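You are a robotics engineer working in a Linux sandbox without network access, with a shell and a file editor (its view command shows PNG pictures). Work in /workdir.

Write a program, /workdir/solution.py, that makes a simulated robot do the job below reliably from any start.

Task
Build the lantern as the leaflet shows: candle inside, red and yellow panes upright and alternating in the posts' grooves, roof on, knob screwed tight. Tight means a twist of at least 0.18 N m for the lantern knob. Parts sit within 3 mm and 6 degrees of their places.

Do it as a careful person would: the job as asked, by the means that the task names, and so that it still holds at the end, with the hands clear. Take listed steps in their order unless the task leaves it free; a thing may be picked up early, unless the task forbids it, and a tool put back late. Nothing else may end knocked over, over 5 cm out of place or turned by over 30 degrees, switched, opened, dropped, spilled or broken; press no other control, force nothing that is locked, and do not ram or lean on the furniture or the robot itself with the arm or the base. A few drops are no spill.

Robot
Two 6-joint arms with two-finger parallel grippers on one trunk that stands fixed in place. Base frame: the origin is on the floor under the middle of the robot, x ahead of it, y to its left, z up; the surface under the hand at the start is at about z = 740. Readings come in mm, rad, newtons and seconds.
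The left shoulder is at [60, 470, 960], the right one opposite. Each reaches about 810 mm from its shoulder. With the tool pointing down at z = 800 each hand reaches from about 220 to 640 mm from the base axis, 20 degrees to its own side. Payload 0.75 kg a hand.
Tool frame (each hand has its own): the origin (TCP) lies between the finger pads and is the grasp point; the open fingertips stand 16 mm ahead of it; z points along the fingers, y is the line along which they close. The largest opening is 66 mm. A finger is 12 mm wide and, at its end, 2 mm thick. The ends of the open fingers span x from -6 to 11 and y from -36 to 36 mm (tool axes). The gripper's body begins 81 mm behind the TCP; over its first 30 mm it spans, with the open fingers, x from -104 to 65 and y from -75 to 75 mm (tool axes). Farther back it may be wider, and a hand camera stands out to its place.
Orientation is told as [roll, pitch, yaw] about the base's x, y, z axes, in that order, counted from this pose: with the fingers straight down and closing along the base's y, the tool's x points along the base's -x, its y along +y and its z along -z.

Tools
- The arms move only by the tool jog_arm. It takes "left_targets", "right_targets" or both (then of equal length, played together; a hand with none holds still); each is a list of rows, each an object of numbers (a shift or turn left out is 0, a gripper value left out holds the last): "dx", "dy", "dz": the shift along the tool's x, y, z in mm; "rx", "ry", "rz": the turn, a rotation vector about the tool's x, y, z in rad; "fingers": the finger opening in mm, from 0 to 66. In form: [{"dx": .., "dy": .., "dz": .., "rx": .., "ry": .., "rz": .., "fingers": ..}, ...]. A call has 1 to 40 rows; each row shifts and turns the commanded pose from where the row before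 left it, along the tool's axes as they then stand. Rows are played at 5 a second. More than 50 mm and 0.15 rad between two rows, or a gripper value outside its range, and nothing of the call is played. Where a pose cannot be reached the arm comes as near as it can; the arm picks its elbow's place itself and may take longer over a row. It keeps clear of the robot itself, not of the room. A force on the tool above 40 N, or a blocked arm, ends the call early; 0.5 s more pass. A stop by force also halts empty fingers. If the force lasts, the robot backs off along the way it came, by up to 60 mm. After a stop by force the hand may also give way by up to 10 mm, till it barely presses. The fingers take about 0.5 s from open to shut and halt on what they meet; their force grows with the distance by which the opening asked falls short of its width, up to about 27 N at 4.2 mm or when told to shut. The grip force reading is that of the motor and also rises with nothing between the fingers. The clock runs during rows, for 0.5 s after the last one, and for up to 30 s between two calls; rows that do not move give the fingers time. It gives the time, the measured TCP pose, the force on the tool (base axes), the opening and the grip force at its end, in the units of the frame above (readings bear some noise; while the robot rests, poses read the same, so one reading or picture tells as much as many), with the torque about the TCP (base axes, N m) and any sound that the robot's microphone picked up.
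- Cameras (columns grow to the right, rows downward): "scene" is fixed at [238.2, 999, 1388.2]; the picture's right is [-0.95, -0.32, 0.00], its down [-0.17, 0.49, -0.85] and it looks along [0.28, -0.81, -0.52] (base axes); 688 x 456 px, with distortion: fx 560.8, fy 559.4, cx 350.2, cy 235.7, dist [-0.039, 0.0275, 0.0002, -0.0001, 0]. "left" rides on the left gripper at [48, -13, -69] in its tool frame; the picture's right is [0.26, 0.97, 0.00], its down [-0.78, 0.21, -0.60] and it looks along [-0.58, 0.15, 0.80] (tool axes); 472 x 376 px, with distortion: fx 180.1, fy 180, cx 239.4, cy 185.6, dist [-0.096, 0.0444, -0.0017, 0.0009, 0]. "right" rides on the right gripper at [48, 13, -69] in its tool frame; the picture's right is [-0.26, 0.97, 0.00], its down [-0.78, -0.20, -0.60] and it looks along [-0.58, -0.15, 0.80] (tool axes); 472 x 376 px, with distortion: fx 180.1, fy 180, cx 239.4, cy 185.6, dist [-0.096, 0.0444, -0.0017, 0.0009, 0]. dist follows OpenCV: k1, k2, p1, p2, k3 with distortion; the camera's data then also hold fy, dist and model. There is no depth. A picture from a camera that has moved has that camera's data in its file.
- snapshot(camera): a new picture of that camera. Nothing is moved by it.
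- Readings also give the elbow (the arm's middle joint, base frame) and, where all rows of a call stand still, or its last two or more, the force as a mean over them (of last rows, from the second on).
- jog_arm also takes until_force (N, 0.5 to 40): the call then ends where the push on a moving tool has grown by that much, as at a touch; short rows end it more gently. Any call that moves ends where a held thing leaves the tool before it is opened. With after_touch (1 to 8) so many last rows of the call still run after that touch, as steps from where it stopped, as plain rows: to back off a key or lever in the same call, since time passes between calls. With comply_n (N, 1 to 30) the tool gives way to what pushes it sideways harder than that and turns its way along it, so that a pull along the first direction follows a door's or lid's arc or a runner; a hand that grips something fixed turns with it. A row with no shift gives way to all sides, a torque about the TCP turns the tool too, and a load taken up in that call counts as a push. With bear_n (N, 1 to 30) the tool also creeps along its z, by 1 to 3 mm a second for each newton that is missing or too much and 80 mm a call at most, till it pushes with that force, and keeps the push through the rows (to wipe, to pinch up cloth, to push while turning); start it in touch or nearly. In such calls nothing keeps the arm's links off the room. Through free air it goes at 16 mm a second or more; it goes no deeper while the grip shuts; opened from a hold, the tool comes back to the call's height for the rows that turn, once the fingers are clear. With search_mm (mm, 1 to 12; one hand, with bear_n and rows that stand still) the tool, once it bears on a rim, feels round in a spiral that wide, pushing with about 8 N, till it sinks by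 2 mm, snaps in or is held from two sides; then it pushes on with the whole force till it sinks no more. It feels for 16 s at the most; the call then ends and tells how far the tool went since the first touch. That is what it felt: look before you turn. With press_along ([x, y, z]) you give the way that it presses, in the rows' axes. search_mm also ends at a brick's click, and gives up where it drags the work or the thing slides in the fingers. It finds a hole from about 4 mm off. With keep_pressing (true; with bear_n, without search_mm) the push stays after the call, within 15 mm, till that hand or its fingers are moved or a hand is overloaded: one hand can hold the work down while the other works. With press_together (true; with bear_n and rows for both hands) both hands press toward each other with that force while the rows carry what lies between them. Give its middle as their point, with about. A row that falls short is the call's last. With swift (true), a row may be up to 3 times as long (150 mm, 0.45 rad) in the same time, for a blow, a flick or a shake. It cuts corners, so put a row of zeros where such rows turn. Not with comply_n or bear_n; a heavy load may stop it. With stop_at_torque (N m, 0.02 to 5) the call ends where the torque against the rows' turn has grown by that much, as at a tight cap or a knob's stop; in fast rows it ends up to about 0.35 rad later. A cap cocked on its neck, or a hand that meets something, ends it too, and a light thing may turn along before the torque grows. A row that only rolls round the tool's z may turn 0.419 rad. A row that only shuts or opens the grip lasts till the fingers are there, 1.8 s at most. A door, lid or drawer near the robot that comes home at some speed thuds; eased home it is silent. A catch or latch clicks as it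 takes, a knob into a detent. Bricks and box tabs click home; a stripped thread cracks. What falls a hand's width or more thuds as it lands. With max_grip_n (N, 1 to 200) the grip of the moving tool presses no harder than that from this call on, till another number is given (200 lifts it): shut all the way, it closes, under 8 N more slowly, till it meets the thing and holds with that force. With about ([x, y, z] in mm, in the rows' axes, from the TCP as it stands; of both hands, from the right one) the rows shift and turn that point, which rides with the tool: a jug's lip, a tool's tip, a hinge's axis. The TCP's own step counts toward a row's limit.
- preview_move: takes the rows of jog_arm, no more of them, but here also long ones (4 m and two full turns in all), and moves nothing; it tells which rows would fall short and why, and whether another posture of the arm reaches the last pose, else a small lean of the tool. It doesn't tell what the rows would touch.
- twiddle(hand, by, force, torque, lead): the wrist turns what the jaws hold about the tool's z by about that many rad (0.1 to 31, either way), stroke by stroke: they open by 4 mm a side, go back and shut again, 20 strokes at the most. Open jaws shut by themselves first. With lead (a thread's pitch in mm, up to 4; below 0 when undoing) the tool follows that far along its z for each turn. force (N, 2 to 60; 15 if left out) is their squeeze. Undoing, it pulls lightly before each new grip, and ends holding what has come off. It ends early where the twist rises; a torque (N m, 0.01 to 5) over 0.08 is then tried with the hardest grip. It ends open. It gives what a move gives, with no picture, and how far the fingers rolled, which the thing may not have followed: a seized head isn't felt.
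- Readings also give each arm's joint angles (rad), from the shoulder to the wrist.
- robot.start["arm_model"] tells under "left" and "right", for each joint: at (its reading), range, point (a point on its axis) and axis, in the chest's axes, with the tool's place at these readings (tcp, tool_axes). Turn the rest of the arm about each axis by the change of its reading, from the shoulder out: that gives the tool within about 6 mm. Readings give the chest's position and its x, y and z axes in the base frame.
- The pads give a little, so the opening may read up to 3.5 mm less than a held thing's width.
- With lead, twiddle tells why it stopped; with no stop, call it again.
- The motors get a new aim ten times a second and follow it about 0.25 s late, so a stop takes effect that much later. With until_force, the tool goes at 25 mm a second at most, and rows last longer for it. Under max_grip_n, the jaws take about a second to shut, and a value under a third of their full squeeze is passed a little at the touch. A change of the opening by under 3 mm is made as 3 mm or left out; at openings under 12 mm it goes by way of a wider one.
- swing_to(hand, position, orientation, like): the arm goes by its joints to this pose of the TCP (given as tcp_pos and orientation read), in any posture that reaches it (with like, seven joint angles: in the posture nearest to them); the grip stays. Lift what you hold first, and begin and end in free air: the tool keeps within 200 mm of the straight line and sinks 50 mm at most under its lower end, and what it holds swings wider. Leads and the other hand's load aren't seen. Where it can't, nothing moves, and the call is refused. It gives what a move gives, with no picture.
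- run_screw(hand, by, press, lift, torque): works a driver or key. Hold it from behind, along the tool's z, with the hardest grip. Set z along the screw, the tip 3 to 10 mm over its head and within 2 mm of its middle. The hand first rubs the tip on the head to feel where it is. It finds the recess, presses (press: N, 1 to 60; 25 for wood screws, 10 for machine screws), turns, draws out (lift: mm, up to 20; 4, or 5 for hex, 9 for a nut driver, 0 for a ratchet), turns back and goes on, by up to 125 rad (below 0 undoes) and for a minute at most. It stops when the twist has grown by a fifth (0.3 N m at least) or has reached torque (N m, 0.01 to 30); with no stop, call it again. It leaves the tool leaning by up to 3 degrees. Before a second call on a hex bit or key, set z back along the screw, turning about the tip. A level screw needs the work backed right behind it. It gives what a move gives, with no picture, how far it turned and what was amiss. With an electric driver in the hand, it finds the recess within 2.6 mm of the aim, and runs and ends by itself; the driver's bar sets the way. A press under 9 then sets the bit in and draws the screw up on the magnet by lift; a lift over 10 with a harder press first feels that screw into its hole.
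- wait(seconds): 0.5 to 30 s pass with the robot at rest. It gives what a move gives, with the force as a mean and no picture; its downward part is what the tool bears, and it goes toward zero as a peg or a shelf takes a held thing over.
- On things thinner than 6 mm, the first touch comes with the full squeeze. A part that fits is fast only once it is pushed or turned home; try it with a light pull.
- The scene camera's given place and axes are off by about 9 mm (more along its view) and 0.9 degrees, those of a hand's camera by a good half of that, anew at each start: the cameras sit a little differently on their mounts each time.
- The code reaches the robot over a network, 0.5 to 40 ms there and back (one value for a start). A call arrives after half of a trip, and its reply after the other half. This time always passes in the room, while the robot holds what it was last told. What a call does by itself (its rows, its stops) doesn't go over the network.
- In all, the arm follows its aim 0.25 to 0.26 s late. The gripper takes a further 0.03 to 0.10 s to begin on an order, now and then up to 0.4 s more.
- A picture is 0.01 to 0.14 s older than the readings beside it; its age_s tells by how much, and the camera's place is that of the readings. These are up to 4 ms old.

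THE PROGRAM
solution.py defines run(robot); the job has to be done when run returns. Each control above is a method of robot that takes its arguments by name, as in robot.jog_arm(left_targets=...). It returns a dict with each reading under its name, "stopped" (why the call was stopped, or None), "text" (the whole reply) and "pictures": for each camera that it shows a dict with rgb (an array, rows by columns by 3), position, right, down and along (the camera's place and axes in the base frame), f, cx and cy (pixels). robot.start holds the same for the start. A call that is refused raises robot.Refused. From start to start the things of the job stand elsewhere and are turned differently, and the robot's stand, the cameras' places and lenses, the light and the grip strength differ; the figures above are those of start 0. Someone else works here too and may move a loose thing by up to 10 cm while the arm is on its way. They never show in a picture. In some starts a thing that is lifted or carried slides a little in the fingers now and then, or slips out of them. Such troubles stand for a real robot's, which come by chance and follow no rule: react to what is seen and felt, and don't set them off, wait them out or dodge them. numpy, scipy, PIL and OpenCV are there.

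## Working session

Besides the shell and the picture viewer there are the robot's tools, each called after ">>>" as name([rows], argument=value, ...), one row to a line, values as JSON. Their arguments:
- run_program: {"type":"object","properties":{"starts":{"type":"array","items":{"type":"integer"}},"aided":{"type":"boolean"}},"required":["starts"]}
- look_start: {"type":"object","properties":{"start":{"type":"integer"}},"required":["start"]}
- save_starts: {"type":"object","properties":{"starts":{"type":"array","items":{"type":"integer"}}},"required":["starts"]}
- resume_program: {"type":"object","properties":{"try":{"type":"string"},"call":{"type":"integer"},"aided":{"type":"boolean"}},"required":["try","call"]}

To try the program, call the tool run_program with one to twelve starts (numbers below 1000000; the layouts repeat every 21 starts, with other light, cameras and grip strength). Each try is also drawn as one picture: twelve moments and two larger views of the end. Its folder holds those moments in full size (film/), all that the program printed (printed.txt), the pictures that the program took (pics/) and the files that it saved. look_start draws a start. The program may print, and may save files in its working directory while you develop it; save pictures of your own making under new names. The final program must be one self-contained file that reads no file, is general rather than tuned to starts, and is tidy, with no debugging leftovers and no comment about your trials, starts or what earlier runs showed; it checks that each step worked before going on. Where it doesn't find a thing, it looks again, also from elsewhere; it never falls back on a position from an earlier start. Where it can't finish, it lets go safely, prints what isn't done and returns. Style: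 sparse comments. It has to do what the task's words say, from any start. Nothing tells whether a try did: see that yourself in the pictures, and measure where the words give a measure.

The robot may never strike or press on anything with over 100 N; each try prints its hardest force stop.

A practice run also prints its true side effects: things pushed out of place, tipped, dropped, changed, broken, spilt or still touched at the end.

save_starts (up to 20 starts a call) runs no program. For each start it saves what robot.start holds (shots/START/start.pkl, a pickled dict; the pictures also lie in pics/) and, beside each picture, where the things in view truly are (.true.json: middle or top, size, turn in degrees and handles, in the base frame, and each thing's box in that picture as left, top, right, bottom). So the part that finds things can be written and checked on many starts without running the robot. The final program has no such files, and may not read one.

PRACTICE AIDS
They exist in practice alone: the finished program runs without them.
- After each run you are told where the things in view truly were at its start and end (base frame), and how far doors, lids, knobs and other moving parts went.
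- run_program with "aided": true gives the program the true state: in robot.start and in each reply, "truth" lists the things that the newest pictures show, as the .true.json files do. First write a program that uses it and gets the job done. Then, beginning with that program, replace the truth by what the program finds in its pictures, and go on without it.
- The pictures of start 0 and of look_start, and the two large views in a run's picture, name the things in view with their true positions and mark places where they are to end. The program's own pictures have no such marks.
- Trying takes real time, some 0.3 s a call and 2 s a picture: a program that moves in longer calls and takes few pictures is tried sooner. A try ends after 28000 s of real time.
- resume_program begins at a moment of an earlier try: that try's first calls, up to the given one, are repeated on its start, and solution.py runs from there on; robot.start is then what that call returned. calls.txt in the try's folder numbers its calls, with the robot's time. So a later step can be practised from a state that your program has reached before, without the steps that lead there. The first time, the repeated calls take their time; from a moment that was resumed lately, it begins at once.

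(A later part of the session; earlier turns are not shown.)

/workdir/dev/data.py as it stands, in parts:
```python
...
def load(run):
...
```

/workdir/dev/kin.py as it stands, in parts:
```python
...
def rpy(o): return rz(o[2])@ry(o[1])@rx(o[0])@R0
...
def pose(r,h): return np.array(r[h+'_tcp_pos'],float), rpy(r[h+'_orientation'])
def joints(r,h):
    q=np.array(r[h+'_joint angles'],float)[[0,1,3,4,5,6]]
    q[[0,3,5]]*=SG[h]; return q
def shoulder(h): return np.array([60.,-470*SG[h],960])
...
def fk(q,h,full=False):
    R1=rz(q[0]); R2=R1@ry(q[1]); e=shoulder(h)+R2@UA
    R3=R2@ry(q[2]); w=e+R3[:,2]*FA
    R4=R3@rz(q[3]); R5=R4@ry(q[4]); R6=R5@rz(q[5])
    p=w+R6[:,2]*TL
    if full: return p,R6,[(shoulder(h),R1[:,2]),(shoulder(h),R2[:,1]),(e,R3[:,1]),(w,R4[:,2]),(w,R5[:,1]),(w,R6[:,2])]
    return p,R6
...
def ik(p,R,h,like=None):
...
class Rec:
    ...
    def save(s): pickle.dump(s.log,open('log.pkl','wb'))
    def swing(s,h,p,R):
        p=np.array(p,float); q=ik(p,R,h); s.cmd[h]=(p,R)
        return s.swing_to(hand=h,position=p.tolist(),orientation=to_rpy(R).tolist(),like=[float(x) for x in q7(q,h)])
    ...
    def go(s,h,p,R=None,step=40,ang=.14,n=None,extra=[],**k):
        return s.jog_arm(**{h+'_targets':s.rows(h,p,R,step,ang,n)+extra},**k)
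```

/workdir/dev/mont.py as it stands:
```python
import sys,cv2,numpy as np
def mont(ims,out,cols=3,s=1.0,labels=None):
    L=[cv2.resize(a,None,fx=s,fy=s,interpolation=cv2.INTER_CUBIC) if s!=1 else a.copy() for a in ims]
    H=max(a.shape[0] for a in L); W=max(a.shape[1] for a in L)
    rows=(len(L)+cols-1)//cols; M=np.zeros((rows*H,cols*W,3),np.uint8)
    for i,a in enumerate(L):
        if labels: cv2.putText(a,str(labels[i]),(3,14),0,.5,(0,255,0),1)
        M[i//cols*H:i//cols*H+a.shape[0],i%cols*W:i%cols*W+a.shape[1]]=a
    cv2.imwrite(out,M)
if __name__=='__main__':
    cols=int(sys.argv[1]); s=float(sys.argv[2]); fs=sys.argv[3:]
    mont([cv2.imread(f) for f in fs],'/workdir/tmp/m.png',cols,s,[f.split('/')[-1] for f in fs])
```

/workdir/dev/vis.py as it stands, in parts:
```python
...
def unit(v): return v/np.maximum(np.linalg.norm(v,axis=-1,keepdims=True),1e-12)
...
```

View /workdir/tmp/m.png

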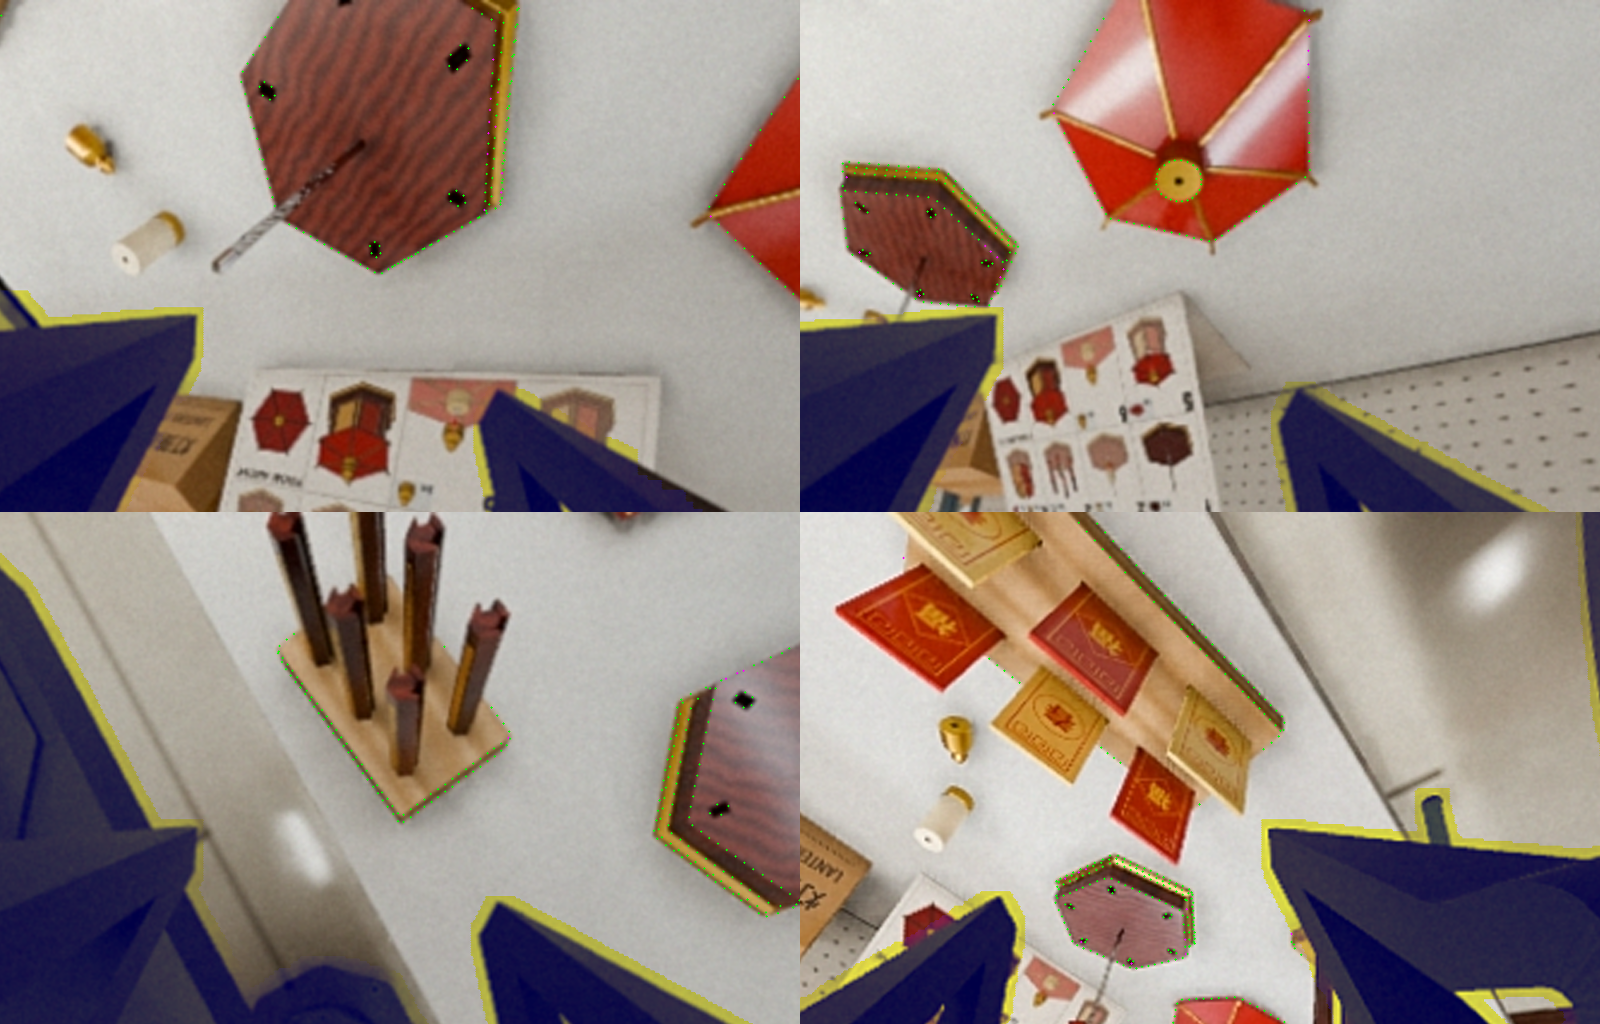

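```bash
cd /workdir/dev; cat > err1.py <<'EOF'
import sys; from data import *
from scipy.optimize import least_squares
np.set_printoptions(precision=2,suppress=True,linewidth=220)
G,data=pickle.load(open('../tmp/geo.pkl','rb'))
MOUNT={'left':tf((47.9,-11.9,-68.45),mat([-.5429,-.4167,1.2648])),'right':tf((47.55,12.8,-68.4),mat([-.4475,-.5807,1.7604]))}
def grav(q,h):
    p,R,J=fk(q,h,True); s,e,w=J[0][0],J[2][0],J[3][0]
    pts=[((s+e)/2*.5+e*.5,.8,1),((e+w)/2,.75,2),(w+R[:,2]*70-R[:,0]*15,1.,5)]
    return np.array([sum(m*np.cross(c-o,[0,0,-9.81e-3])@a for c,m,k in pts if k>=i) for i,(o,a) in enumerate(J)])
D={}
for run in data:
    L,V=load(run); V=[v for v in V if v.hand=='scene' or v.open>60]
    for h in SG:
        rows=[]
        for v,T,q,C in zip(V,*data[run][2:]):
            if v.hand!=h or q<.85 or C is None: continue
            t=v.told@inv(MOUNT[h]); qq=ik(t[:3,3],t[:3,:3],h,joints(v.r,h)); qc=ik(*v.cmd,h,qq)
            rows.append(dict(q=qq,T=T,C=C*.3**2*3,g=grav(qq,h),e=qc-qq,told=v.told))
        D[run,h]=rows
pickle.dump(D,open('../tmp/err.pkl','wb'))
EOF
cat > err2.py <<'EOF'
import sys; from data import *
from scipy.optimize import least_squares
np.set_printoptions(precision=2,suppress=True,linewidth=220)
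MOUNT={'left':tf((47.9,-11.9,-68.45),mat([-.5429,-.4167,1.2648])),'right':tf((47.55,12.8,-68.4),mat([-.4475,-.5807,1.7604]))}
D=pickle.load(open('../tmp/err.pkl','rb'))
BL={'off':[.05]*6,'mp':[10]*3,'mr':[.02]*3,'comp':[.02]*6,'gain':[.03]*6,'bp':[5]*3,'br':[.01]*2,'dir':[.01]*6,'sg':[.02]*6,'sin':[.02]*12,'len':[3]*3,'ce':[1]*6}
def pred(P,r,h):
    q=r['q']; z=np.zeros(6)
    d=P.get('off',z)+P.get('comp',z)*r['g']+P.get('gain',z)*(q-[0,.3,1.2,0,1.3,0])+P.get('dir',z)*np.tanh(r['ed']/.002)+P.get('sg',z)*np.tanh(r['g']/.05)+P.get('ce',z)*r['ed']
    if 'sin' in P: d=d+P['sin'][:6]*np.sin(q)+P['sin'][6:]*np.cos(q)
    p,R,J=fk(q+d,h,True)
    if 'len' in P: p=p+P['len'][0]*unit(J[2][0]-J[0][0])+P['len'][1]*J[3][1]+P['len'][2]*J[4][1]
    T=tf(p,R)@MOUNT[h]@tf(R=mat(P.get('mr',z[:3])))
    T[:3,3]+=R@P.get('mp',z[:3])
    if 'br' in P: S=tf(shoulder(h)); T=S@tf(P['bp'],mat([*P['br'],0]))@inv(S)@T
    return T
def fit(rows,h,use,show=True):
    sig=np.concatenate([BL[k] for k in use])
    def un(x):
        P={};i=0
        for k in use: n=len(BL[k]); P[k]=x[i:i+n]*BL[k]; i+=n
        return P
    def errs(x):
        P=un(x); out=[]
        for r in rows: T=pred(P,r,h); out.append(np.r_[T[:3,3]-r['T'][:3,3],rv(T[:3,:3]@r['T'][:3,:3].T)])
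        return np.array(out)
    W=np.array([np.linalg.cholesky(np.linalg.inv(r['C']+np.diag([.4**2]*3+[.001**2]*3))).T for r in rows])
    s=least_squares(lambda x:np.r_[np.einsum('nij,nj->ni',W,errs(x)).ravel(),x],np.zeros(len(sig)),loss='soft_l1',f_scale=2)
    e=errs(s.x); P=un(s.x)
    if show: print('  ',round(s.cost*2),'rms',np.sqrt(np.mean(e**2,0))*[1,1,1,57,57,57],*[f"{k}{v*(1 if k in('mp','bp','len','ce') else 57.3)}" for k,v in P.items()])
    return P,e,s.cost*2
for rows in D.values():
    A=np.array([np.r_[1,r['g'][1:3]] for r in rows]); E=np.array([r['e'] for r in rows]); c=np.linalg.lstsq(A,E,rcond=None)[0]
    for r,a in zip(rows,A): r['ed']=r['e']-a@c
if __name__=='__main__':
  for (run,h),rows in D.items():
    print(run,h,len(rows))
    b=['off','mp','mr']; fit(rows,h,b)
    print({'+'.join(x):round(fit(rows,h,b+x,False)[2]) for x in (['comp'],['gain'],['bp','br'],['dir'],['ce'],['sg'],['sin'],['len'])})
EOF
python3 err1.py; time python3 err2.py
```

```text
006_start0 left 32
   1191 rms [4.45 2.29 1.76 0.4  0.5  0.19] off[ 1.51  0.43 -1.08 -3.45  2.66  3.56] mp[-3.75 -0.89  3.14] mr[ 0.02 -0.51  0.26]
{'comp': 900, 'gain': 770, 'bp+br': 214, 'dir': 1131, 'ce': 1117, 'sg': 1070, 'sin': 762, 'len': 814}
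006_start0 right 31
   548 rms [1.92 3.18 4.32 0.46 0.35 0.15] off[-0.33 -0.5   0.52  1.4  -0.74  1.27] mp[  3.45   0.86 -12.22] mr[-0.71  0.08  0.31]
{'comp': 407, 'gain': 380, 'bp+br': 132, 'dir': 502, 'ce': 508, 'sg': 535, 'sin': 357, 'len': 302}
006_start2 left 31
   202 rms [1.76 0.85 1.   0.11 0.24 0.07] off[ 0.37  0.03 -0.21 -1.    0.45  0.03] mp[ 5.24 -0.23 -8.17] mr[-0.2  -0.33 -0.25]
{'comp': 182, 'gain': 186, 'bp+br': 122, 'dir': 193, 'ce': 196, 'sg': 200, 'sin': 181, 'len': 170}
006_start2 right 30
   1015 rms [5.92 3.49 2.42 0.36 0.95 0.16] off[ 1.81 -0.73  0.86 -3.3  -2.56 -3.13] mp[-3.48  1.55  5.15] mr[-0.08  0.5  -0.22]
{'comp': 710, 'gain': 578, 'bp+br': 222, 'dir': 901, 'ce': 873, 'sg': 796, 'sin': 569, 'len': 835}
006_start4 left 32
   307 rms [2.72 0.91 1.   0.14 0.42 0.1 ] off[ 0.67 -0.04 -0.16 -1.74  0.63  2.9 ] mp[ -1.27  -0.56 -10.28] mr[ 0.13 -0.31  0.3 ]
{'comp': 298, 'gain': 295, 'bp+br': 213, 'dir': 304, 'ce': 303, 'sg': 305, 'sin': 288, 'len': 277}
006_start4 right 32
   1147 rms [3.72 4.29 3.38 0.62 0.69 0.28] off[-2.47  0.35 -0.7   4.65  2.91 -3.2 ] mp[2.07 7.54 0.69] mr[ 0.4   0.02 -0.66]
{'comp': 993, 'gain': 963, 'bp+br': 707, 'dir': 1070, 'ce': 1051, 'sg': 999, 'sin': 944, 'len': 1121}
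real	0m47.330s
user	0m47.171s
sys	0m0.065s
```

```bash
cd /workdir/dev; cat > err3.py <<'EOF'
from err2 import *
BL['bp']=[20]*3; BL['br']=[.04]*2
for (run,h),rows in D.items():
    print(run,h,len(rows))
    b=['off','mp','mr','bp','br']; P,e,c=fit(rows,h,b)
    print({'+'.join(x):round(fit(rows,h,b+x,False)[2]) for x in (['comp'],['gain'],['dir'],['ce'],['sg'],['sin'],['len'])})
EOF
time python3 err3.py
```

```text
006_start0 left 32
   211 rms [1.15 1.45 1.4  0.23 0.23 0.18] off[ 0.87  0.35 -0.31 -3.45  2.6   3.01] mp[-3.2  -1.02  0.11] mr[-0.1  -0.38  0.28] bp[ 8.18  3.99 -1.09] br[-0.23 -0.21]
{'comp': 209, 'gain': 200, 'dir': 210, 'ce': 210, 'sg': 211, 'sin': 195, 'len': 202}
006_start0 right 31
   130 rms [1.51 1.73 3.15 0.37 0.27 0.07] off[-0.36 -0.32 -0.41  1.15 -0.31  1.17] mp[  2.85  -0.26 -10.43] mr[-0.59  0.23  0.42] bp[-2.98 -2.46 -2.97] br[0.21 0.36]
{'comp': 114, 'gain': 104, 'dir': 125, 'ce': 127, 'sg': 130, 'sin': 102, 'len': 113}
006_start2 left 31
   122 rms [1.53 0.59 0.82 0.1  0.24 0.06] off[ 0.25  0.09 -0.33 -0.99  0.51 -0.04] mp[ 4.96  0.63 -8.35] mr[-0.1  -0.39 -0.32] bp[ 0.17  1.56 -1.32] br[-0.15  0.01]
{'comp': 109, 'gain': 118, 'dir': 117, 'ce': 119, 'sg': 118, 'sin': 117, 'len': 115}
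006_start2 right 30
   218 rms [6.61 2.48 1.47 0.37 1.03 0.14] off[ 0.94  0.29 -0.45 -3.1  -2.68 -3.93] mp[-6.29  1.78  3.51] mr[ 0.07  0.58 -0.28] bp[-10.82   1.22  -0.63] br[-0.16  0.01]
{'comp': 206, 'gain': 206, 'dir': 212, 'ce': 212, 'sg': 213, 'sin': 203, 'len': 213}
006_start4 left 32
   212 rms [2.67 0.87 0.95 0.13 0.4  0.09] off[ 0.59 -0.08 -0.24 -1.64  0.69  2.86] mp[ -1.64  -0.26 -10.34] mr[ 0.18 -0.34  0.27] bp[ 0.51  0.83 -0.02] br[-0.18  0.22]
{'comp': 206, 'gain': 206, 'dir': 209, 'ce': 208, 'sg': 212, 'sin': 199, 'len': 210}
006_start4 right 32
   700 rms [3.91 4.19 3.18 0.73 0.58 0.25] off[-1.64  0.7   0.11  4.74  2.77 -2.39] mp[3.13 7.81 0.96] mr[ 0.52 -0.24 -0.74] bp[ 8.98 -4.96 -2.43] br[ 0.66 -1.  ]
{'comp': 686, 'gain': 685, 'dir': 671, 'ce': 674, 'sg': 686, 'sin': 670, 'len': 693}
real	1m7.322s
user	1m7.219s
sys	0m0.057s
```

```bash
cd /workdir/dev; cat > err3.py <<'EOF'
from err2 import *
BL['bp']=[20]*3; BL['br']=[.04]*2
for key in [('006_start4','right'),('006_start0','left')]:
    rows=D[key]; h=key[1]
    b=['off','mp','mr','bp','br']; P,e,c=fit(rows,h,b)
    for r,x in zip(rows,e):
        T=r['T']; a=T[:3,:3]@[0,-80,200]; A=np.c_[np.eye(3),np.cross(np.eye(3),a).T]
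        print(r['q'],'pt',A@x,'sd',np.sqrt(np.diag(A@r['C']@A.T)).round(1),'rot',x[3:]*57.3,round(float(x@np.linalg.solve(r['C']+np.diag([.4**2]*3+[.001**2]*3),x))))
EOF
time python3 err3.py
```

```text
   700 rms [3.91 4.19 3.18 0.73 0.58 0.25] off[-1.64  0.7   0.11  4.74  2.77 -2.39] mp[3.13 7.81 0.96] mr[ 0.52 -0.24 -0.74] bp[ 8.98 -4.96 -2.43] br[ 0.66 -1.  ]
[-0.07  0.52  1.11 -0.02  1.93 -0.07] pt [-1.48 -4.7   3.84] sd [1.3 3.8 6.7] rot [ 1.14 -0.65  0.04] 6
[-0.06  0.52  1.11 -0.03  1.93 -0.07] pt [-1.4  -4.7   3.73] sd [1.3 3.8 6.8] rot [ 1.19 -0.53 -0.01] 6
[ 0.43  0.52  0.92  0.12  1.51 -0.03] pt [ 0.21  0.26 -0.11] sd [0.3 0.2 0.4] rot [ 0.01  0.05 -0.02] 1
[0.69 0.53 1.08 0.33 1.03 0.41] pt [-0.53  0.02 -0.19] sd [0.4 0.2 0.4] rot [-0.01 -0.15 -0.08] 3
[0.37 0.13 1.52 0.17 1.11 0.15] pt [0.08 0.19 0.28] sd [0.7 0.3 0.6] rot [-0.07 -0.14  0.04] 2
[ 0.98  0.21  1.62 -0.21  0.68  1.18] pt [ 0.19 -0.09  0.15] sd [0.3 0.2 0.3] rot [-0.14 -0.09 -0.03] 4
[ 0.82  0.13  1.58 -0.43  1.19  1.28] pt [-0.05 -1.74 -0.54] sd [0.7 2.7 1.3] rot [ 0.19 -0.18  0.17] 2
[0.83 0.28 1.37 0.04 1.04 2.07] pt [ 0.17 -0.17 -0.03] sd [0.7 0.4 0.4] rot [-0.06 -0.07  0.06] 2
[ 0.58 -0.08  1.96 -0.13  0.9   2.56] pt [ 0.94 -4.1   0.76] sd [0.7 2.3 1.6] rot [1.68 0.43 0.38] 5
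[ 0.99  0.33  1.44 -0.13  0.86  2.66] pt [ 0.41 -1.27  0.72] sd [0.5 0.3 0.4] rot [0.17 0.15 0.17] 12
[ 0.79  0.25  1.42 -0.3   1.38  2.6 ] pt [ 3.86 -2.41  3.4 ] sd [1.2 2.8 2. ] rot [1.05 1.71 0.2 ] 11
[0.75 0.46 1.19 0.28 1.09 2.42] pt [0.18 0.18 0.05] sd [0.4 0.2 0.3] rot [-0.11 -0.07  0.03] 3
[ 0.85  0.56  1.   -0.4   1.69  2.66] pt [ 0.8  -5.32 -0.83] sd [0.9 3.7 3.8] rot [1.37 0.43 0.08] 5
[ 1.02  0.13  1.6  -0.27  0.89  2.34] pt [-0.39 -0.46 -1.93] sd [0.7 0.7 0.8] rot [ 0.11 -0.45  0.22] 14
[ 0.96  0.72  0.58 -0.55  1.93  1.72] pt [ 1.8  -2.93  0.1 ] sd [1.7 4.1 2.2] rot [0.5  0.62 0.07] 2
[ 0.95  0.9   0.37 -0.06  1.58  2.57] pt [ -5.45  -5.19 -13.88] sd [0.7 0.3 0.3] rot [-1.54  1.23 -0.55] 1566
[0.32 0.81 0.37 0.16 2.04 2.33] pt [10.17 -0.83  6.9 ] sd [1.5 2.4 1.5] rot [ 2.24  0.93 -0.46] 299
[ 0.86  0.83  0.35 -0.04  1.77  1.97] pt [2.32 0.88 1.28] sd [1.2 0.4 0.8] rot [ 0.23  0.73 -0.27] 25
[ 0.94  0.85  0.35 -0.5   2.03  1.23] pt [ 0.16  2.67 -0.42] sd [1.  1.  1.2] rot [-0.71 -0.08 -0.39] 15
[ 1.06  0.82  0.36 -0.3   1.75  0.8 ] pt [-0.41 -1.18 -0.07] sd [0.3 0.2 0.3] rot [ 0.09  0.15 -0.35] 42
[ 1.06  0.83  0.37 -0.3   1.74  0.8 ] pt [-0.72 -1.47 -0.42] sd [0.3 0.2 0.3] rot [ 0.07  0.15 -0.36] 47
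[ 1.06  0.9   0.26 -0.3   1.8   0.77] pt [0.39 0.38 0.65] sd [0.3 0.2 0.3] rot [ 0.02 -0.03  0.12] 7
[ 1.07  0.9   0.26 -0.3   1.82  0.76] pt [0.76 0.28 0.69] sd [0.3 0.2 0.3] rot [ 0.02 -0.01  0.16] 11
[ 1.07  0.81  0.35 -0.72  1.47  1.65] pt [ 2.62 -2.22 -1.49] sd [2.  1.  1.8] rot [-0.13  0.47 -0.58] 42
[ 1.    0.86  0.37 -0.35  1.87  2.31] pt [ 2.33 -0.18 -1.46] sd [1.5 0.6 1.2] rot [-0.29  1.32 -0.31] 20
[ 1.    0.94  0.24 -0.37  1.93  2.27] pt [ 3.84  1.32 -0.98] sd [1.4 0.5 1.1] rot [-0.34  0.94  0.18] 30
[1.07 0.83 0.35 0.22 1.75 2.32] pt [-1.32  2.01 -0.64] sd [0.4 0.5 0.6] rot [ 0.11 -0.04 -0.38] 46
[1.01 0.89 0.22 0.01 1.88 2.15] pt [0.69 0.42 0.83] sd [0.7 0.5 0.8] rot [ 0.22 -0.19  0.26] 28
[ 1.31  0.84  0.24 -0.1   1.77  2.92] pt [-0.69 -0.09 -0.37] sd [0.6 0.9 1.3] rot [ 0.14 -0.15 -0.18] 5
[ 1.3   0.85  0.22 -0.1   1.77  2.92] pt [-1.08  0.35 -0.93] sd [0.6 0.9 1.2] rot [ 0.1  -0.29 -0.02] 4
[ 1.32  0.84  0.23 -0.11  1.77  2.97] pt [-1.16  0.05 -1.82] sd [0.6 0.9 1.1] rot [-0.06 -0.2  -0.13] 6
[ 1.32  0.83  0.25 -0.11  1.75  2.97] pt [-1.07  0.14 -1.67] sd [0.6 0.9 1.1] rot [-0.1  -0.17 -0.1 ] 5
   211 rms [1.15 1.45 1.4  0.23 0.23 0.18] off[ 0.87  0.35 -0.31 -3.45  2.6   3.01] mp[-3.2  -1.02  0.11] mr[-0.1  -0.38  0.28] bp[ 8.18  3.99 -1.09] br[-0.23 -0.21]
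[0.06 0.52 1.1  0.03 1.94 0.07] pt [-0.11 -0.15 -0.39] sd [0.4 0.3 0.5] rot [-0.02 -0.06 -0.04] 1
[0.06 0.53 1.09 0.03 1.94 0.07] pt [ 0.15 -0.1   0.13] sd [0.4 0.3 0.5] rot [-0.    0.05 -0.04] 0
[-0.27  0.71  0.68 -0.36  1.45  0.19] pt [ 1.13 -0.74  1.5 ] sd [0.7 0.3 0.2] rot [0.23 0.4  0.14] 19
[ 0.33  0.29  1.31 -0.5   1.3   1.24] pt [ 1.16 -0.22 -0.92] sd [0.5 0.3 0.6] rot [-0.1   0.09 -0.12] 6
[-1.11  0.28  1.46  0.48  1.79  1.26] pt [-0.69  0.24 -0.21] sd [0.6 0.6 0.9] rot [-0.1  -0.16 -0.09] 3
[-0.79  0.59  0.82  0.26  1.51  1.24] pt [-0.43  0.68 -0.46] sd [0.4 0.4 0.3] rot [-0.12 -0.25 -0.07] 3
[-0.75  0.09  1.66  0.31  0.95  1.85] pt [ 0.22 -0.48 -0.76] sd [0.3 0.6 0.4] rot [ 0.09 -0.03  0.08] 4
[ 0.34  0.16  1.66 -0.63  1.1   2.28] pt [-0.13 -0.66 -0.07] sd [0.4 0.3 0.3] rot [ 0.26 -0.   -0.02] 10
[-0.59  0.7   0.73  0.14  2.04  0.62] pt [-0.05  0.5  -0.21] sd [0.2 0.2 0.3] rot [-0.15  0.04  0.01] 5
[-0.87  0.76  0.62  0.37  1.58  0.93] pt [-0.16  0.1  -0.31] sd [0.5 0.4 0.4] rot [-0.02 -0.07 -0.  ] 0
[-0.81  0.49  1.14  0.38  1.2  -0.02] pt [-0.22 -0.29 -0.91] sd [0.3 0.2 0.2] rot [ 0.24 -0.28  0.24] 30
[ 0.45  0.35  1.29 -0.63  1.35  1.12] pt [-0.59 -0.22 -0.66] sd [0.5 0.3 0.7] rot [-0.03 -0.18  0.01] 2
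[ 0.65 -0.49  2.33 -0.75  1.36  1.55] pt [-0.31  0.47  0.27] sd [0.3 0.3 0.5] rot [ 0.01  0.07 -0.12] 6
[-0.76  0.44  1.19  0.31  1.24  1.73] pt [-0.35  0.09 -0.06] sd [0.2 0.3 0.2] rot [-0.03 -0.04 -0.06] 1
[-0.85  0.56  1.    0.37  1.47  2.41] pt [0.34 0.39 0.38] sd [0.3 0.2 0.2] rot [-0.05  0.18 -0.01] 5
[ 0.44  0.28  1.4  -0.69  1.36  2.03] pt [ 0.78 -0.13 -0.26] sd [0.7 0.5 0.4] rot [ 0.07  0.07 -0.14] 3
[-0.81  0.35  1.25  0.19  1.89  1.79] pt [-0.14 -1.13  0.24] sd [0.6 0.8 1. ] rot [0.15 0.03 0.07] 2
[-0.64  0.62  0.8   0.07  1.53  1.89] pt [-0.29 -0.26  0.01] sd [0.3 0.2 0.2] rot [ 0.05 -0.05  0.02] 1
[-0.68  0.2   1.64  0.13  0.74  0.81] pt [ 0.5  -0.57  0.29] sd [0.2 0.3 0.2] rot [0.39 0.17 0.03] 7
[ 0.02  0.56  0.82 -0.11  1.47  0.38] pt [ 1.08  0.38 -1.11] sd [0.5 0.3 0.4] rot [-0.22  0.14 -0.06] 11
[-0.03  0.66  0.85 -0.27  2.04  1.08] pt [0.51 0.6  0.44] sd [0.3 0.2 0.3] rot [-0.19  0.22 -0.06] 14
[-0.62  0.42  1.2   0.09  1.12  0.41] pt [0.36 0.13 0.06] sd [0.3 0.4 0.3] rot [-0.    0.17  0.  ] 2
[-0.24  0.37  1.28 -0.42  1.1   0.24] pt [ 0.65 -0.15  1.02] sd [0.4 0.4 0.3] rot [0.26 0.32 0.1 ] 11
[ 0.29  0.72  0.66 -0.36  1.58 -0.44] pt [ 0.57  0.84 -2.5 ] sd [0.6 0.5 0.6] rot [-0.74 -0.49  0.24] 33
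[-0.81 -0.21  1.94  0.43  1.34 -1.05] pt [-0.15  0.04 -1.56] sd [0.2 0.4 0.7] rot [ 0.04 -0.17 -0.09] 7
[-0.18  0.19  1.51 -0.54  0.99  0.45] pt [0.74 0.46 1.27] sd [0.6 0.5 0.4] rot [ 0.15  0.39 -0.06] 11
[-0.64  0.47  1.04  0.17  1.32 -0.81] pt [-0.69 -0.14 -0.5 ] sd [0.5 0.3 0.4] rot [ 0.03 -0.22 -0.05] 2
[ 0.42  0.48  1.18 -0.6   1.29  0.14] pt [-0.    2.08 -2.05] sd [0.7 0.5 0.8] rot [-0.71 -0.66 -0.86] 35
[-0.29 -0.26  1.89  0.1   1.34 -1.34] pt [-1.36  0.04 -0.69] sd [0.5 0.9 1.1] rot [ 0.19 -0.26 -0.  ] 6
[-0.18  0.58  1.01 -0.44  1.37 -0.95] pt [-0.17 -0.33  0.55] sd [0.2 0.2 0.2] rot [ 0.06 -0.01  0.13] 8
[-0.5   0.69  0.62  0.05  1.66 -2.05] pt [ 0.02 -0.57  0.16] sd [0.4 0.3 0.3] rot [-0.   -0.01  0.08] 3
[-0.53  0.41  1.32  0.68  1.32 -1.63] pt [-1.26  0.49  0.09] sd [0.5 0.4 0.3] rot [-0.11 -0.29 -0.11] 5
real	0m2.961s
user	0m3.077s
sys	0m0.064s
```

```bash
cd /workdir
cat > solution.py <<'EOF'
import sys; sys.path.insert(0,'/workdir/dev')
from kin import *
def run(robot):
    b=Rec(robot); np.set_printoptions(precision=1,suppress=True,linewidth=200)
    try:
        h='left'; p=np.array([500,250,1000.]); R=rpy([0,0,0]); b.swing(h,p,R); q0=ik(p,R,h); rng=np.random.default_rng(0)
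        step=np.array([.001,.002,.002,.0015,.0015,.002])
        seq=list(range(0,16))+list(range(16,-16,-1))+list(range(-16,8))
        for k in seq:
            b.go(h,*fk(q0+k*step,h),n=1)
        for k in range(3): b.wait(seconds=3)
        for k in range(40):
            b.go(h,*fk(q0+rng.uniform(-25,25,6)*step,h),n=int(rng.choice([1,3,6])))
            b.jog_arm(left_targets=[{}])
    finally: b.save()
EOF
```

```text
(no output)
```

>>> run_program(starts=[0,4])

```text
start 0: the program crashed; ended at 131 s after 145 calls; force stops 0; side effects: none; picture: runs/007_start0/film.png
truly, at the start (base frame, mm): lantern base middle [613.0, 146.0, 840.0], turned -8.0 degrees; battery candle middle [643.0, -92.0, 775.0], turned 0.0 degrees; lantern post middle [364.0, 408.0, 811.0], turned -175.0 degrees; lantern post middle [369.0, 354.0, 811.0], turned -175.0 degrees; lantern post middle [374.0, 299.0, 811.0], turned -175.0 degrees; lantern post middle [413.0, 413.0, 811.0], turned -175.0 degrees; lantern post middle [419.0, 358.0, 811.0], turned -175.0 degrees; lantern post middle [424.0, 304.0, 811.0], turned -175.0 degrees; yellow lantern pane middle [354.0, 11.0, 802.0], turned -82.0 degrees; red lantern pane middle [366.0, -81.0, 802.0], turned -82.0 degrees; yellow lantern pane middle [379.0, -173.0, 802.0], turned -82.0 degrees; red lantern pane middle [417.0, 20.0, 802.0], turned -82.0 degrees; yellow lantern pane middle [430.0, -72.0, 802.0], turned -82.0 degrees; red lantern pane middle [443.0, -164.0, 802.0], turned -82.0 degrees; lantern roof middle [671.0, 443.0, 768.0], turned -77.0 degrees; lantern knob middle [564.0, -122.0, 754.0], turned 33.0 degrees
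truly, at the end (base frame, mm): lantern base middle [613.0, 146.0, 840.0], turned -8.0 degrees; battery candle middle [643.0, -92.0, 775.0], turned 0.0 degrees; lantern post middle [364.0, 408.0, 811.0], turned -175.0 degrees; lantern post middle [369.0, 354.0, 811.0], turned -175.0 degrees; lantern post middle [374.0, 299.0, 811.0], turned -175.0 degrees; lantern post middle [413.0, 413.0, 811.0], turned -175.0 degrees; lantern post middle [419.0, 358.0, 811.0], turned -175.0 degrees; lantern post middle [424.0, 304.0, 811.0], turned -175.0 degrees; yellow lantern pane middle [354.0, 11.0, 802.0], turned -82.0 degrees; red lantern pane middle [366.0, -81.0, 802.0], turned -82.0 degrees; yellow lantern pane middle [379.0, -173.0, 802.0], turned -82.0 degrees; red lantern pane middle [417.0, 20.0, 802.0], turned -82.0 degrees; yellow lantern pane middle [430.0, -72.0, 802.0], turned -82.0 degrees; red lantern pane middle [443.0, -164.0, 802.0], turned -82.0 degrees; lantern roof middle [671.0, 443.0, 768.0], turned -77.0 degrees; lantern knob middle [564.0, -122.0, 754.0], turned 33.0 degrees
Traceback (most recent call last):
  File "solution.py", line 13, in run
    b.go(h,*fk(q0+rng.uniform(-25,25,6)*step,h),n=int(rng.choice([1,3,6])))
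    ~~~~^^^^^^^^^^^^^^^^^^^^^^^^^^^^^^^^^^^^^^^^^^^^^^^^^^^^^^^^^^^^^^^^^^^
  File "/workdir/dev/kin.py", line 65, in go
    return s.jog_arm(**{h+'_targets':s.rows(h,p,R,step,ang,n)+extra},**k)
           ~~~~~~~~~^^^^^^^^^^^^^^^^^^^^^^^^^^^^^^^^^^^^^^^^^^^^^^^^^^^^^
  File "/workdir/dev/kin.py", line 48, in f
    r=getattr(s.robot,n)(**k); s.log.append((n,k,r,{h:(p.copy(),R.copy()) for h,(p,R) in s.cmd.items()}))
Refused: row 1 steps farther than a row can; nothing moved

start 4: the program crashed; ended at 127 s after 145 calls; force stops 0; side effects: none; picture: runs/007_start4/film.png
truly, at the start (base frame, mm): lantern base middle [488.0, 102.0, 840.0], turned -81.0 degrees; battery candle middle [640.0, -6.0, 775.0], turned -72.0 degrees; lantern post middle [379.0, 413.0, 811.0], turned 174.0 degrees; lantern post middle [373.0, 359.0, 811.0], turned 174.0 degrees; lantern post middle [368.0, 304.0, 811.0], turned 174.0 degrees; lantern post middle [429.0, 408.0, 811.0], turned 174.0 degrees; lantern post middle [423.0, 353.0, 811.0], turned 174.0 degrees; lantern post middle [417.0, 299.0, 811.0], turned 174.0 degrees; yellow lantern pane middle [486.0, -104.0, 802.0], turned -90.0 degrees; red lantern pane middle [487.0, -197.0, 802.0], turned -90.0 degrees; yellow lantern pane middle [488.0, -290.0, 802.0], turned -90.0 degrees; red lantern pane middle [550.0, -103.0, 802.0], turned -90.0 degrees; yellow lantern pane middle [551.0, -196.0, 802.0], turned -90.0 degrees; red lantern pane middle [552.0, -289.0, 802.0], turned -90.0 degrees; lantern roof middle [606.0, 352.0, 768.0], turned 172.0 degrees; lantern knob middle [418.0, -294.0, 754.0], turned 179.0 degrees
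truly, at the end (base frame, mm): lantern base middle [488.0, 102.0, 840.0], turned -81.0 degrees; battery candle middle [640.0, -6.0, 775.0], turned -72.0 degrees; lantern post middle [379.0, 413.0, 811.0], turned 174.0 degrees; lantern post middle [373.0, 359.0, 811.0], turned 174.0 degrees; lantern post middle [368.0, 304.0, 811.0], turned 174.0 degrees; lantern post middle [429.0, 408.0, 811.0], turned 174.0 degrees; lantern post middle [423.0, 353.0, 811.0], turned 174.0 degrees; lantern post middle [417.0, 299.0, 811.0], turned 174.0 degrees; yellow lantern pane middle [486.0, -104.0, 802.0], turned -90.0 degrees; red lantern pane middle [487.0, -197.0, 802.0], turned -90.0 degrees; yellow lantern pane middle [488.0, -290.0, 802.0], turned -90.0 degrees; red lantern pane middle [550.0, -103.0, 802.0], turned -90.0 degrees; yellow lantern pane middle [551.0, -196.0, 802.0], turned -90.0 degrees; red lantern pane middle [552.0, -289.0, 802.0], turned -90.0 degrees; lantern roof middle [606.0, 352.0, 768.0], turned 172.0 degrees; lantern knob middle [418.0, -294.0, 754.0], turned 179.0 degrees
Traceback (most recent call last):
  File "solution.py", line 13, in run
    b.go(h,*fk(q0+rng.uniform(-25,25,6)*step,h),n=int(rng.choice([1,3,6])))
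    ~~~~^^^^^^^^^^^^^^^^^^^^^^^^^^^^^^^^^^^^^^^^^^^^^^^^^^^^^^^^^^^^^^^^^^^
  File "/workdir/dev/kin.py", line 65, in go
    return s.jog_arm(**{h+'_targets':s.rows(h,p,R,step,ang,n)+extra},**k)
           ~~~~~~~~~^^^^^^^^^^^^^^^^^^^^^^^^^^^^^^^^^^^^^^^^^^^^^^^^^^^^^
  File "/workdir/dev/kin.py", line 48, in f
    r=getattr(s.robot,n)(**k); s.log.append((n,k,r,{h:(p.copy(),R.copy()) for h,(p,R) in s.cmd.items()}))
Refused: row 1 steps farther than a row can; nothing moved
```

```bash
cd /workdir/dev; python3 -c "import matplotlib; print(matplotlib.__version__)"; cat > plot.py <<'EOF'
import numpy as np, cv2
from mont import mont
def plot(series,title='',W=520,H=340):
    im=np.full((H,W,3),255,np.uint8); X=np.concatenate([s[0] for s in series]); Y=np.concatenate([s[1] for s in series])
    x0,x1,y0,y1=X.min(),X.max()+1e-9,Y.min(),Y.max()+1e-9
    f=lambda x,y:(int(40+(x-x0)/(x1-x0)*(W-50)),int(H-20-(y-y0)/(y1-y0)*(H-40)))
    for t in np.linspace(0,1,5):
        y=y0+t*(y1-y0); x=x0+t*(x1-x0); cv2.line(im,f(x0,y),f(x1,y),(225,)*3); cv2.line(im,f(x,y0),f(x,y1),(225,)*3)
        cv2.putText(im,f'{y:.3g}',(0,f(x0,y)[1]),0,.35,(0,0,0)); cv2.putText(im,f'{x:.3g}',(f(x,y0)[0]-15,H-5),0,.35,(0,0,0))
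    for s,c in zip(series,[(200,0,0),(0,0,220),(0,150,0),(0,140,200),(150,0,150),(100,100,100)]*5):
        P=[f(a,b) for a,b in zip(s[0],s[1])]
        for p in P: cv2.circle(im,p,2,c,-1)
        if len(s)<3:
            for a,b in zip(P,P[1:]): cv2.line(im,a,b,c)
    cv2.putText(im,title,(50,12),0,.45,(0,0,0)); return im
EOF
cat > fr1.py <<'EOF'
from kin import *; from plot import *
np.set_printoptions(precision=2,suppress=True,linewidth=220)
def jac(q,h):
    p,R,J=fk(q,h,True); return np.array([np.r_[np.cross(a,p-o)/1000,a] for o,a in J]).T
h='left'; S=[[] for j in range(6)]
for run in ('007_start0','007_start4'):
    L=pickle.load(open(f'../runs/{run}/log.pkl','rb'))[1:]
    qc=np.array([ik(*e[3][h],h) for e in L]); q=np.array([ik(*pose(e[2],h),h) for e in L])
    tau=np.array([jac(a,h).T@np.r_[e[2][h+'_wrist_force'],e[2][h+'_moment']] for a,e in zip(q,L)])
    for j in range(6):
        S[j].append(((qc[:76,j]-qc[0,j])*1e3,(q[:76,j]-qc[0,j])*1e3))
    e=qc-q
    for j in range(6):
        c=np.polyfit(e[:,j],tau[:,j],1); mv=np.diff(q[75::2,j]); e1=e[77::2,j]*1e3
        print(run,j,'K',c[0].round(1),'sag',(-c[1]/c[0]*1e3).round(1),'noise',np.std(tau[:,j]-np.polyval(c,e[:,j])).round(3),'up',e1[mv>.003].mean().round(1),e1[mv>.003].std().round(1),'down',e1[mv<-.003].mean().round(1),e1[mv<-.003].std().round(1),'creep',((q[77::2,j]-q[76::2,j])*np.sign(mv)*1e3).mean().round(2))
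mont([plot(S[j],f'joint {j} cmd vs read mrad') for j in range(6)],'../tmp/m.png',3)
EOF
python3 fr1.py
```

```text
007_start0 0 K -33.6 sag -0.5 noise 0.254 up 2.1 1.2 down -4.8 1.5 creep 0.3
007_start0 1 K -37.3 sag -11.7 noise 0.94 up -8.7 3.0 down -33.4 2.1 creep 0.26
007_start0 2 K -197.0 sag -9.4 noise 1.486 up -5.0 4.7 down -16.1 3.7 creep 1.08
007_start0 3 K -25.2 sag -0.4 noise 0.147 up 1.4 2.6 down -2.0 1.9 creep 0.39
007_start0 4 K -28.4 sag -3.4 noise 1.413 up 1.0 3.1 down -1.1 3.2 creep 0.28
007_start0 5 K -11.8 sag -0.6 noise 0.046 up 5.2 2.3 down -6.9 2.1 creep 0.48
007_start4 0 K -39.0 sag 0.0 noise 0.211 up 2.7 1.3 down -4.8 1.5 creep 0.23
007_start4 1 K -51.0 sag -11.4 noise 1.129 up -10.2 2.7 down -32.9 4.6 creep 0.59
007_start4 2 K -211.7 sag -8.0 noise 1.596 up -3.2 6.4 down -15.2 4.7 creep 0.75
007_start4 3 K -23.7 sag 0.1 noise 0.131 up 2.0 1.6 down -2.4 2.0 creep 0.67
007_start4 4 K -51.4 sag 1.6 noise 1.482 up -1.0 2.5 down -2.7 4.2 creep 0.48
007_start4 5 K -13.5 sag -1.3 noise 0.051 up 4.2 2.0 down -6.3 2.6 creep 0.45Traceback (most recent call last):
  File "<string>", line 1, in <module>
    import matplotlib; print(matplotlib.__version__)
    ^^^^^^^^^^^^^^^^^
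ModuleNotFoundError: No module named 'matplotlib'
```

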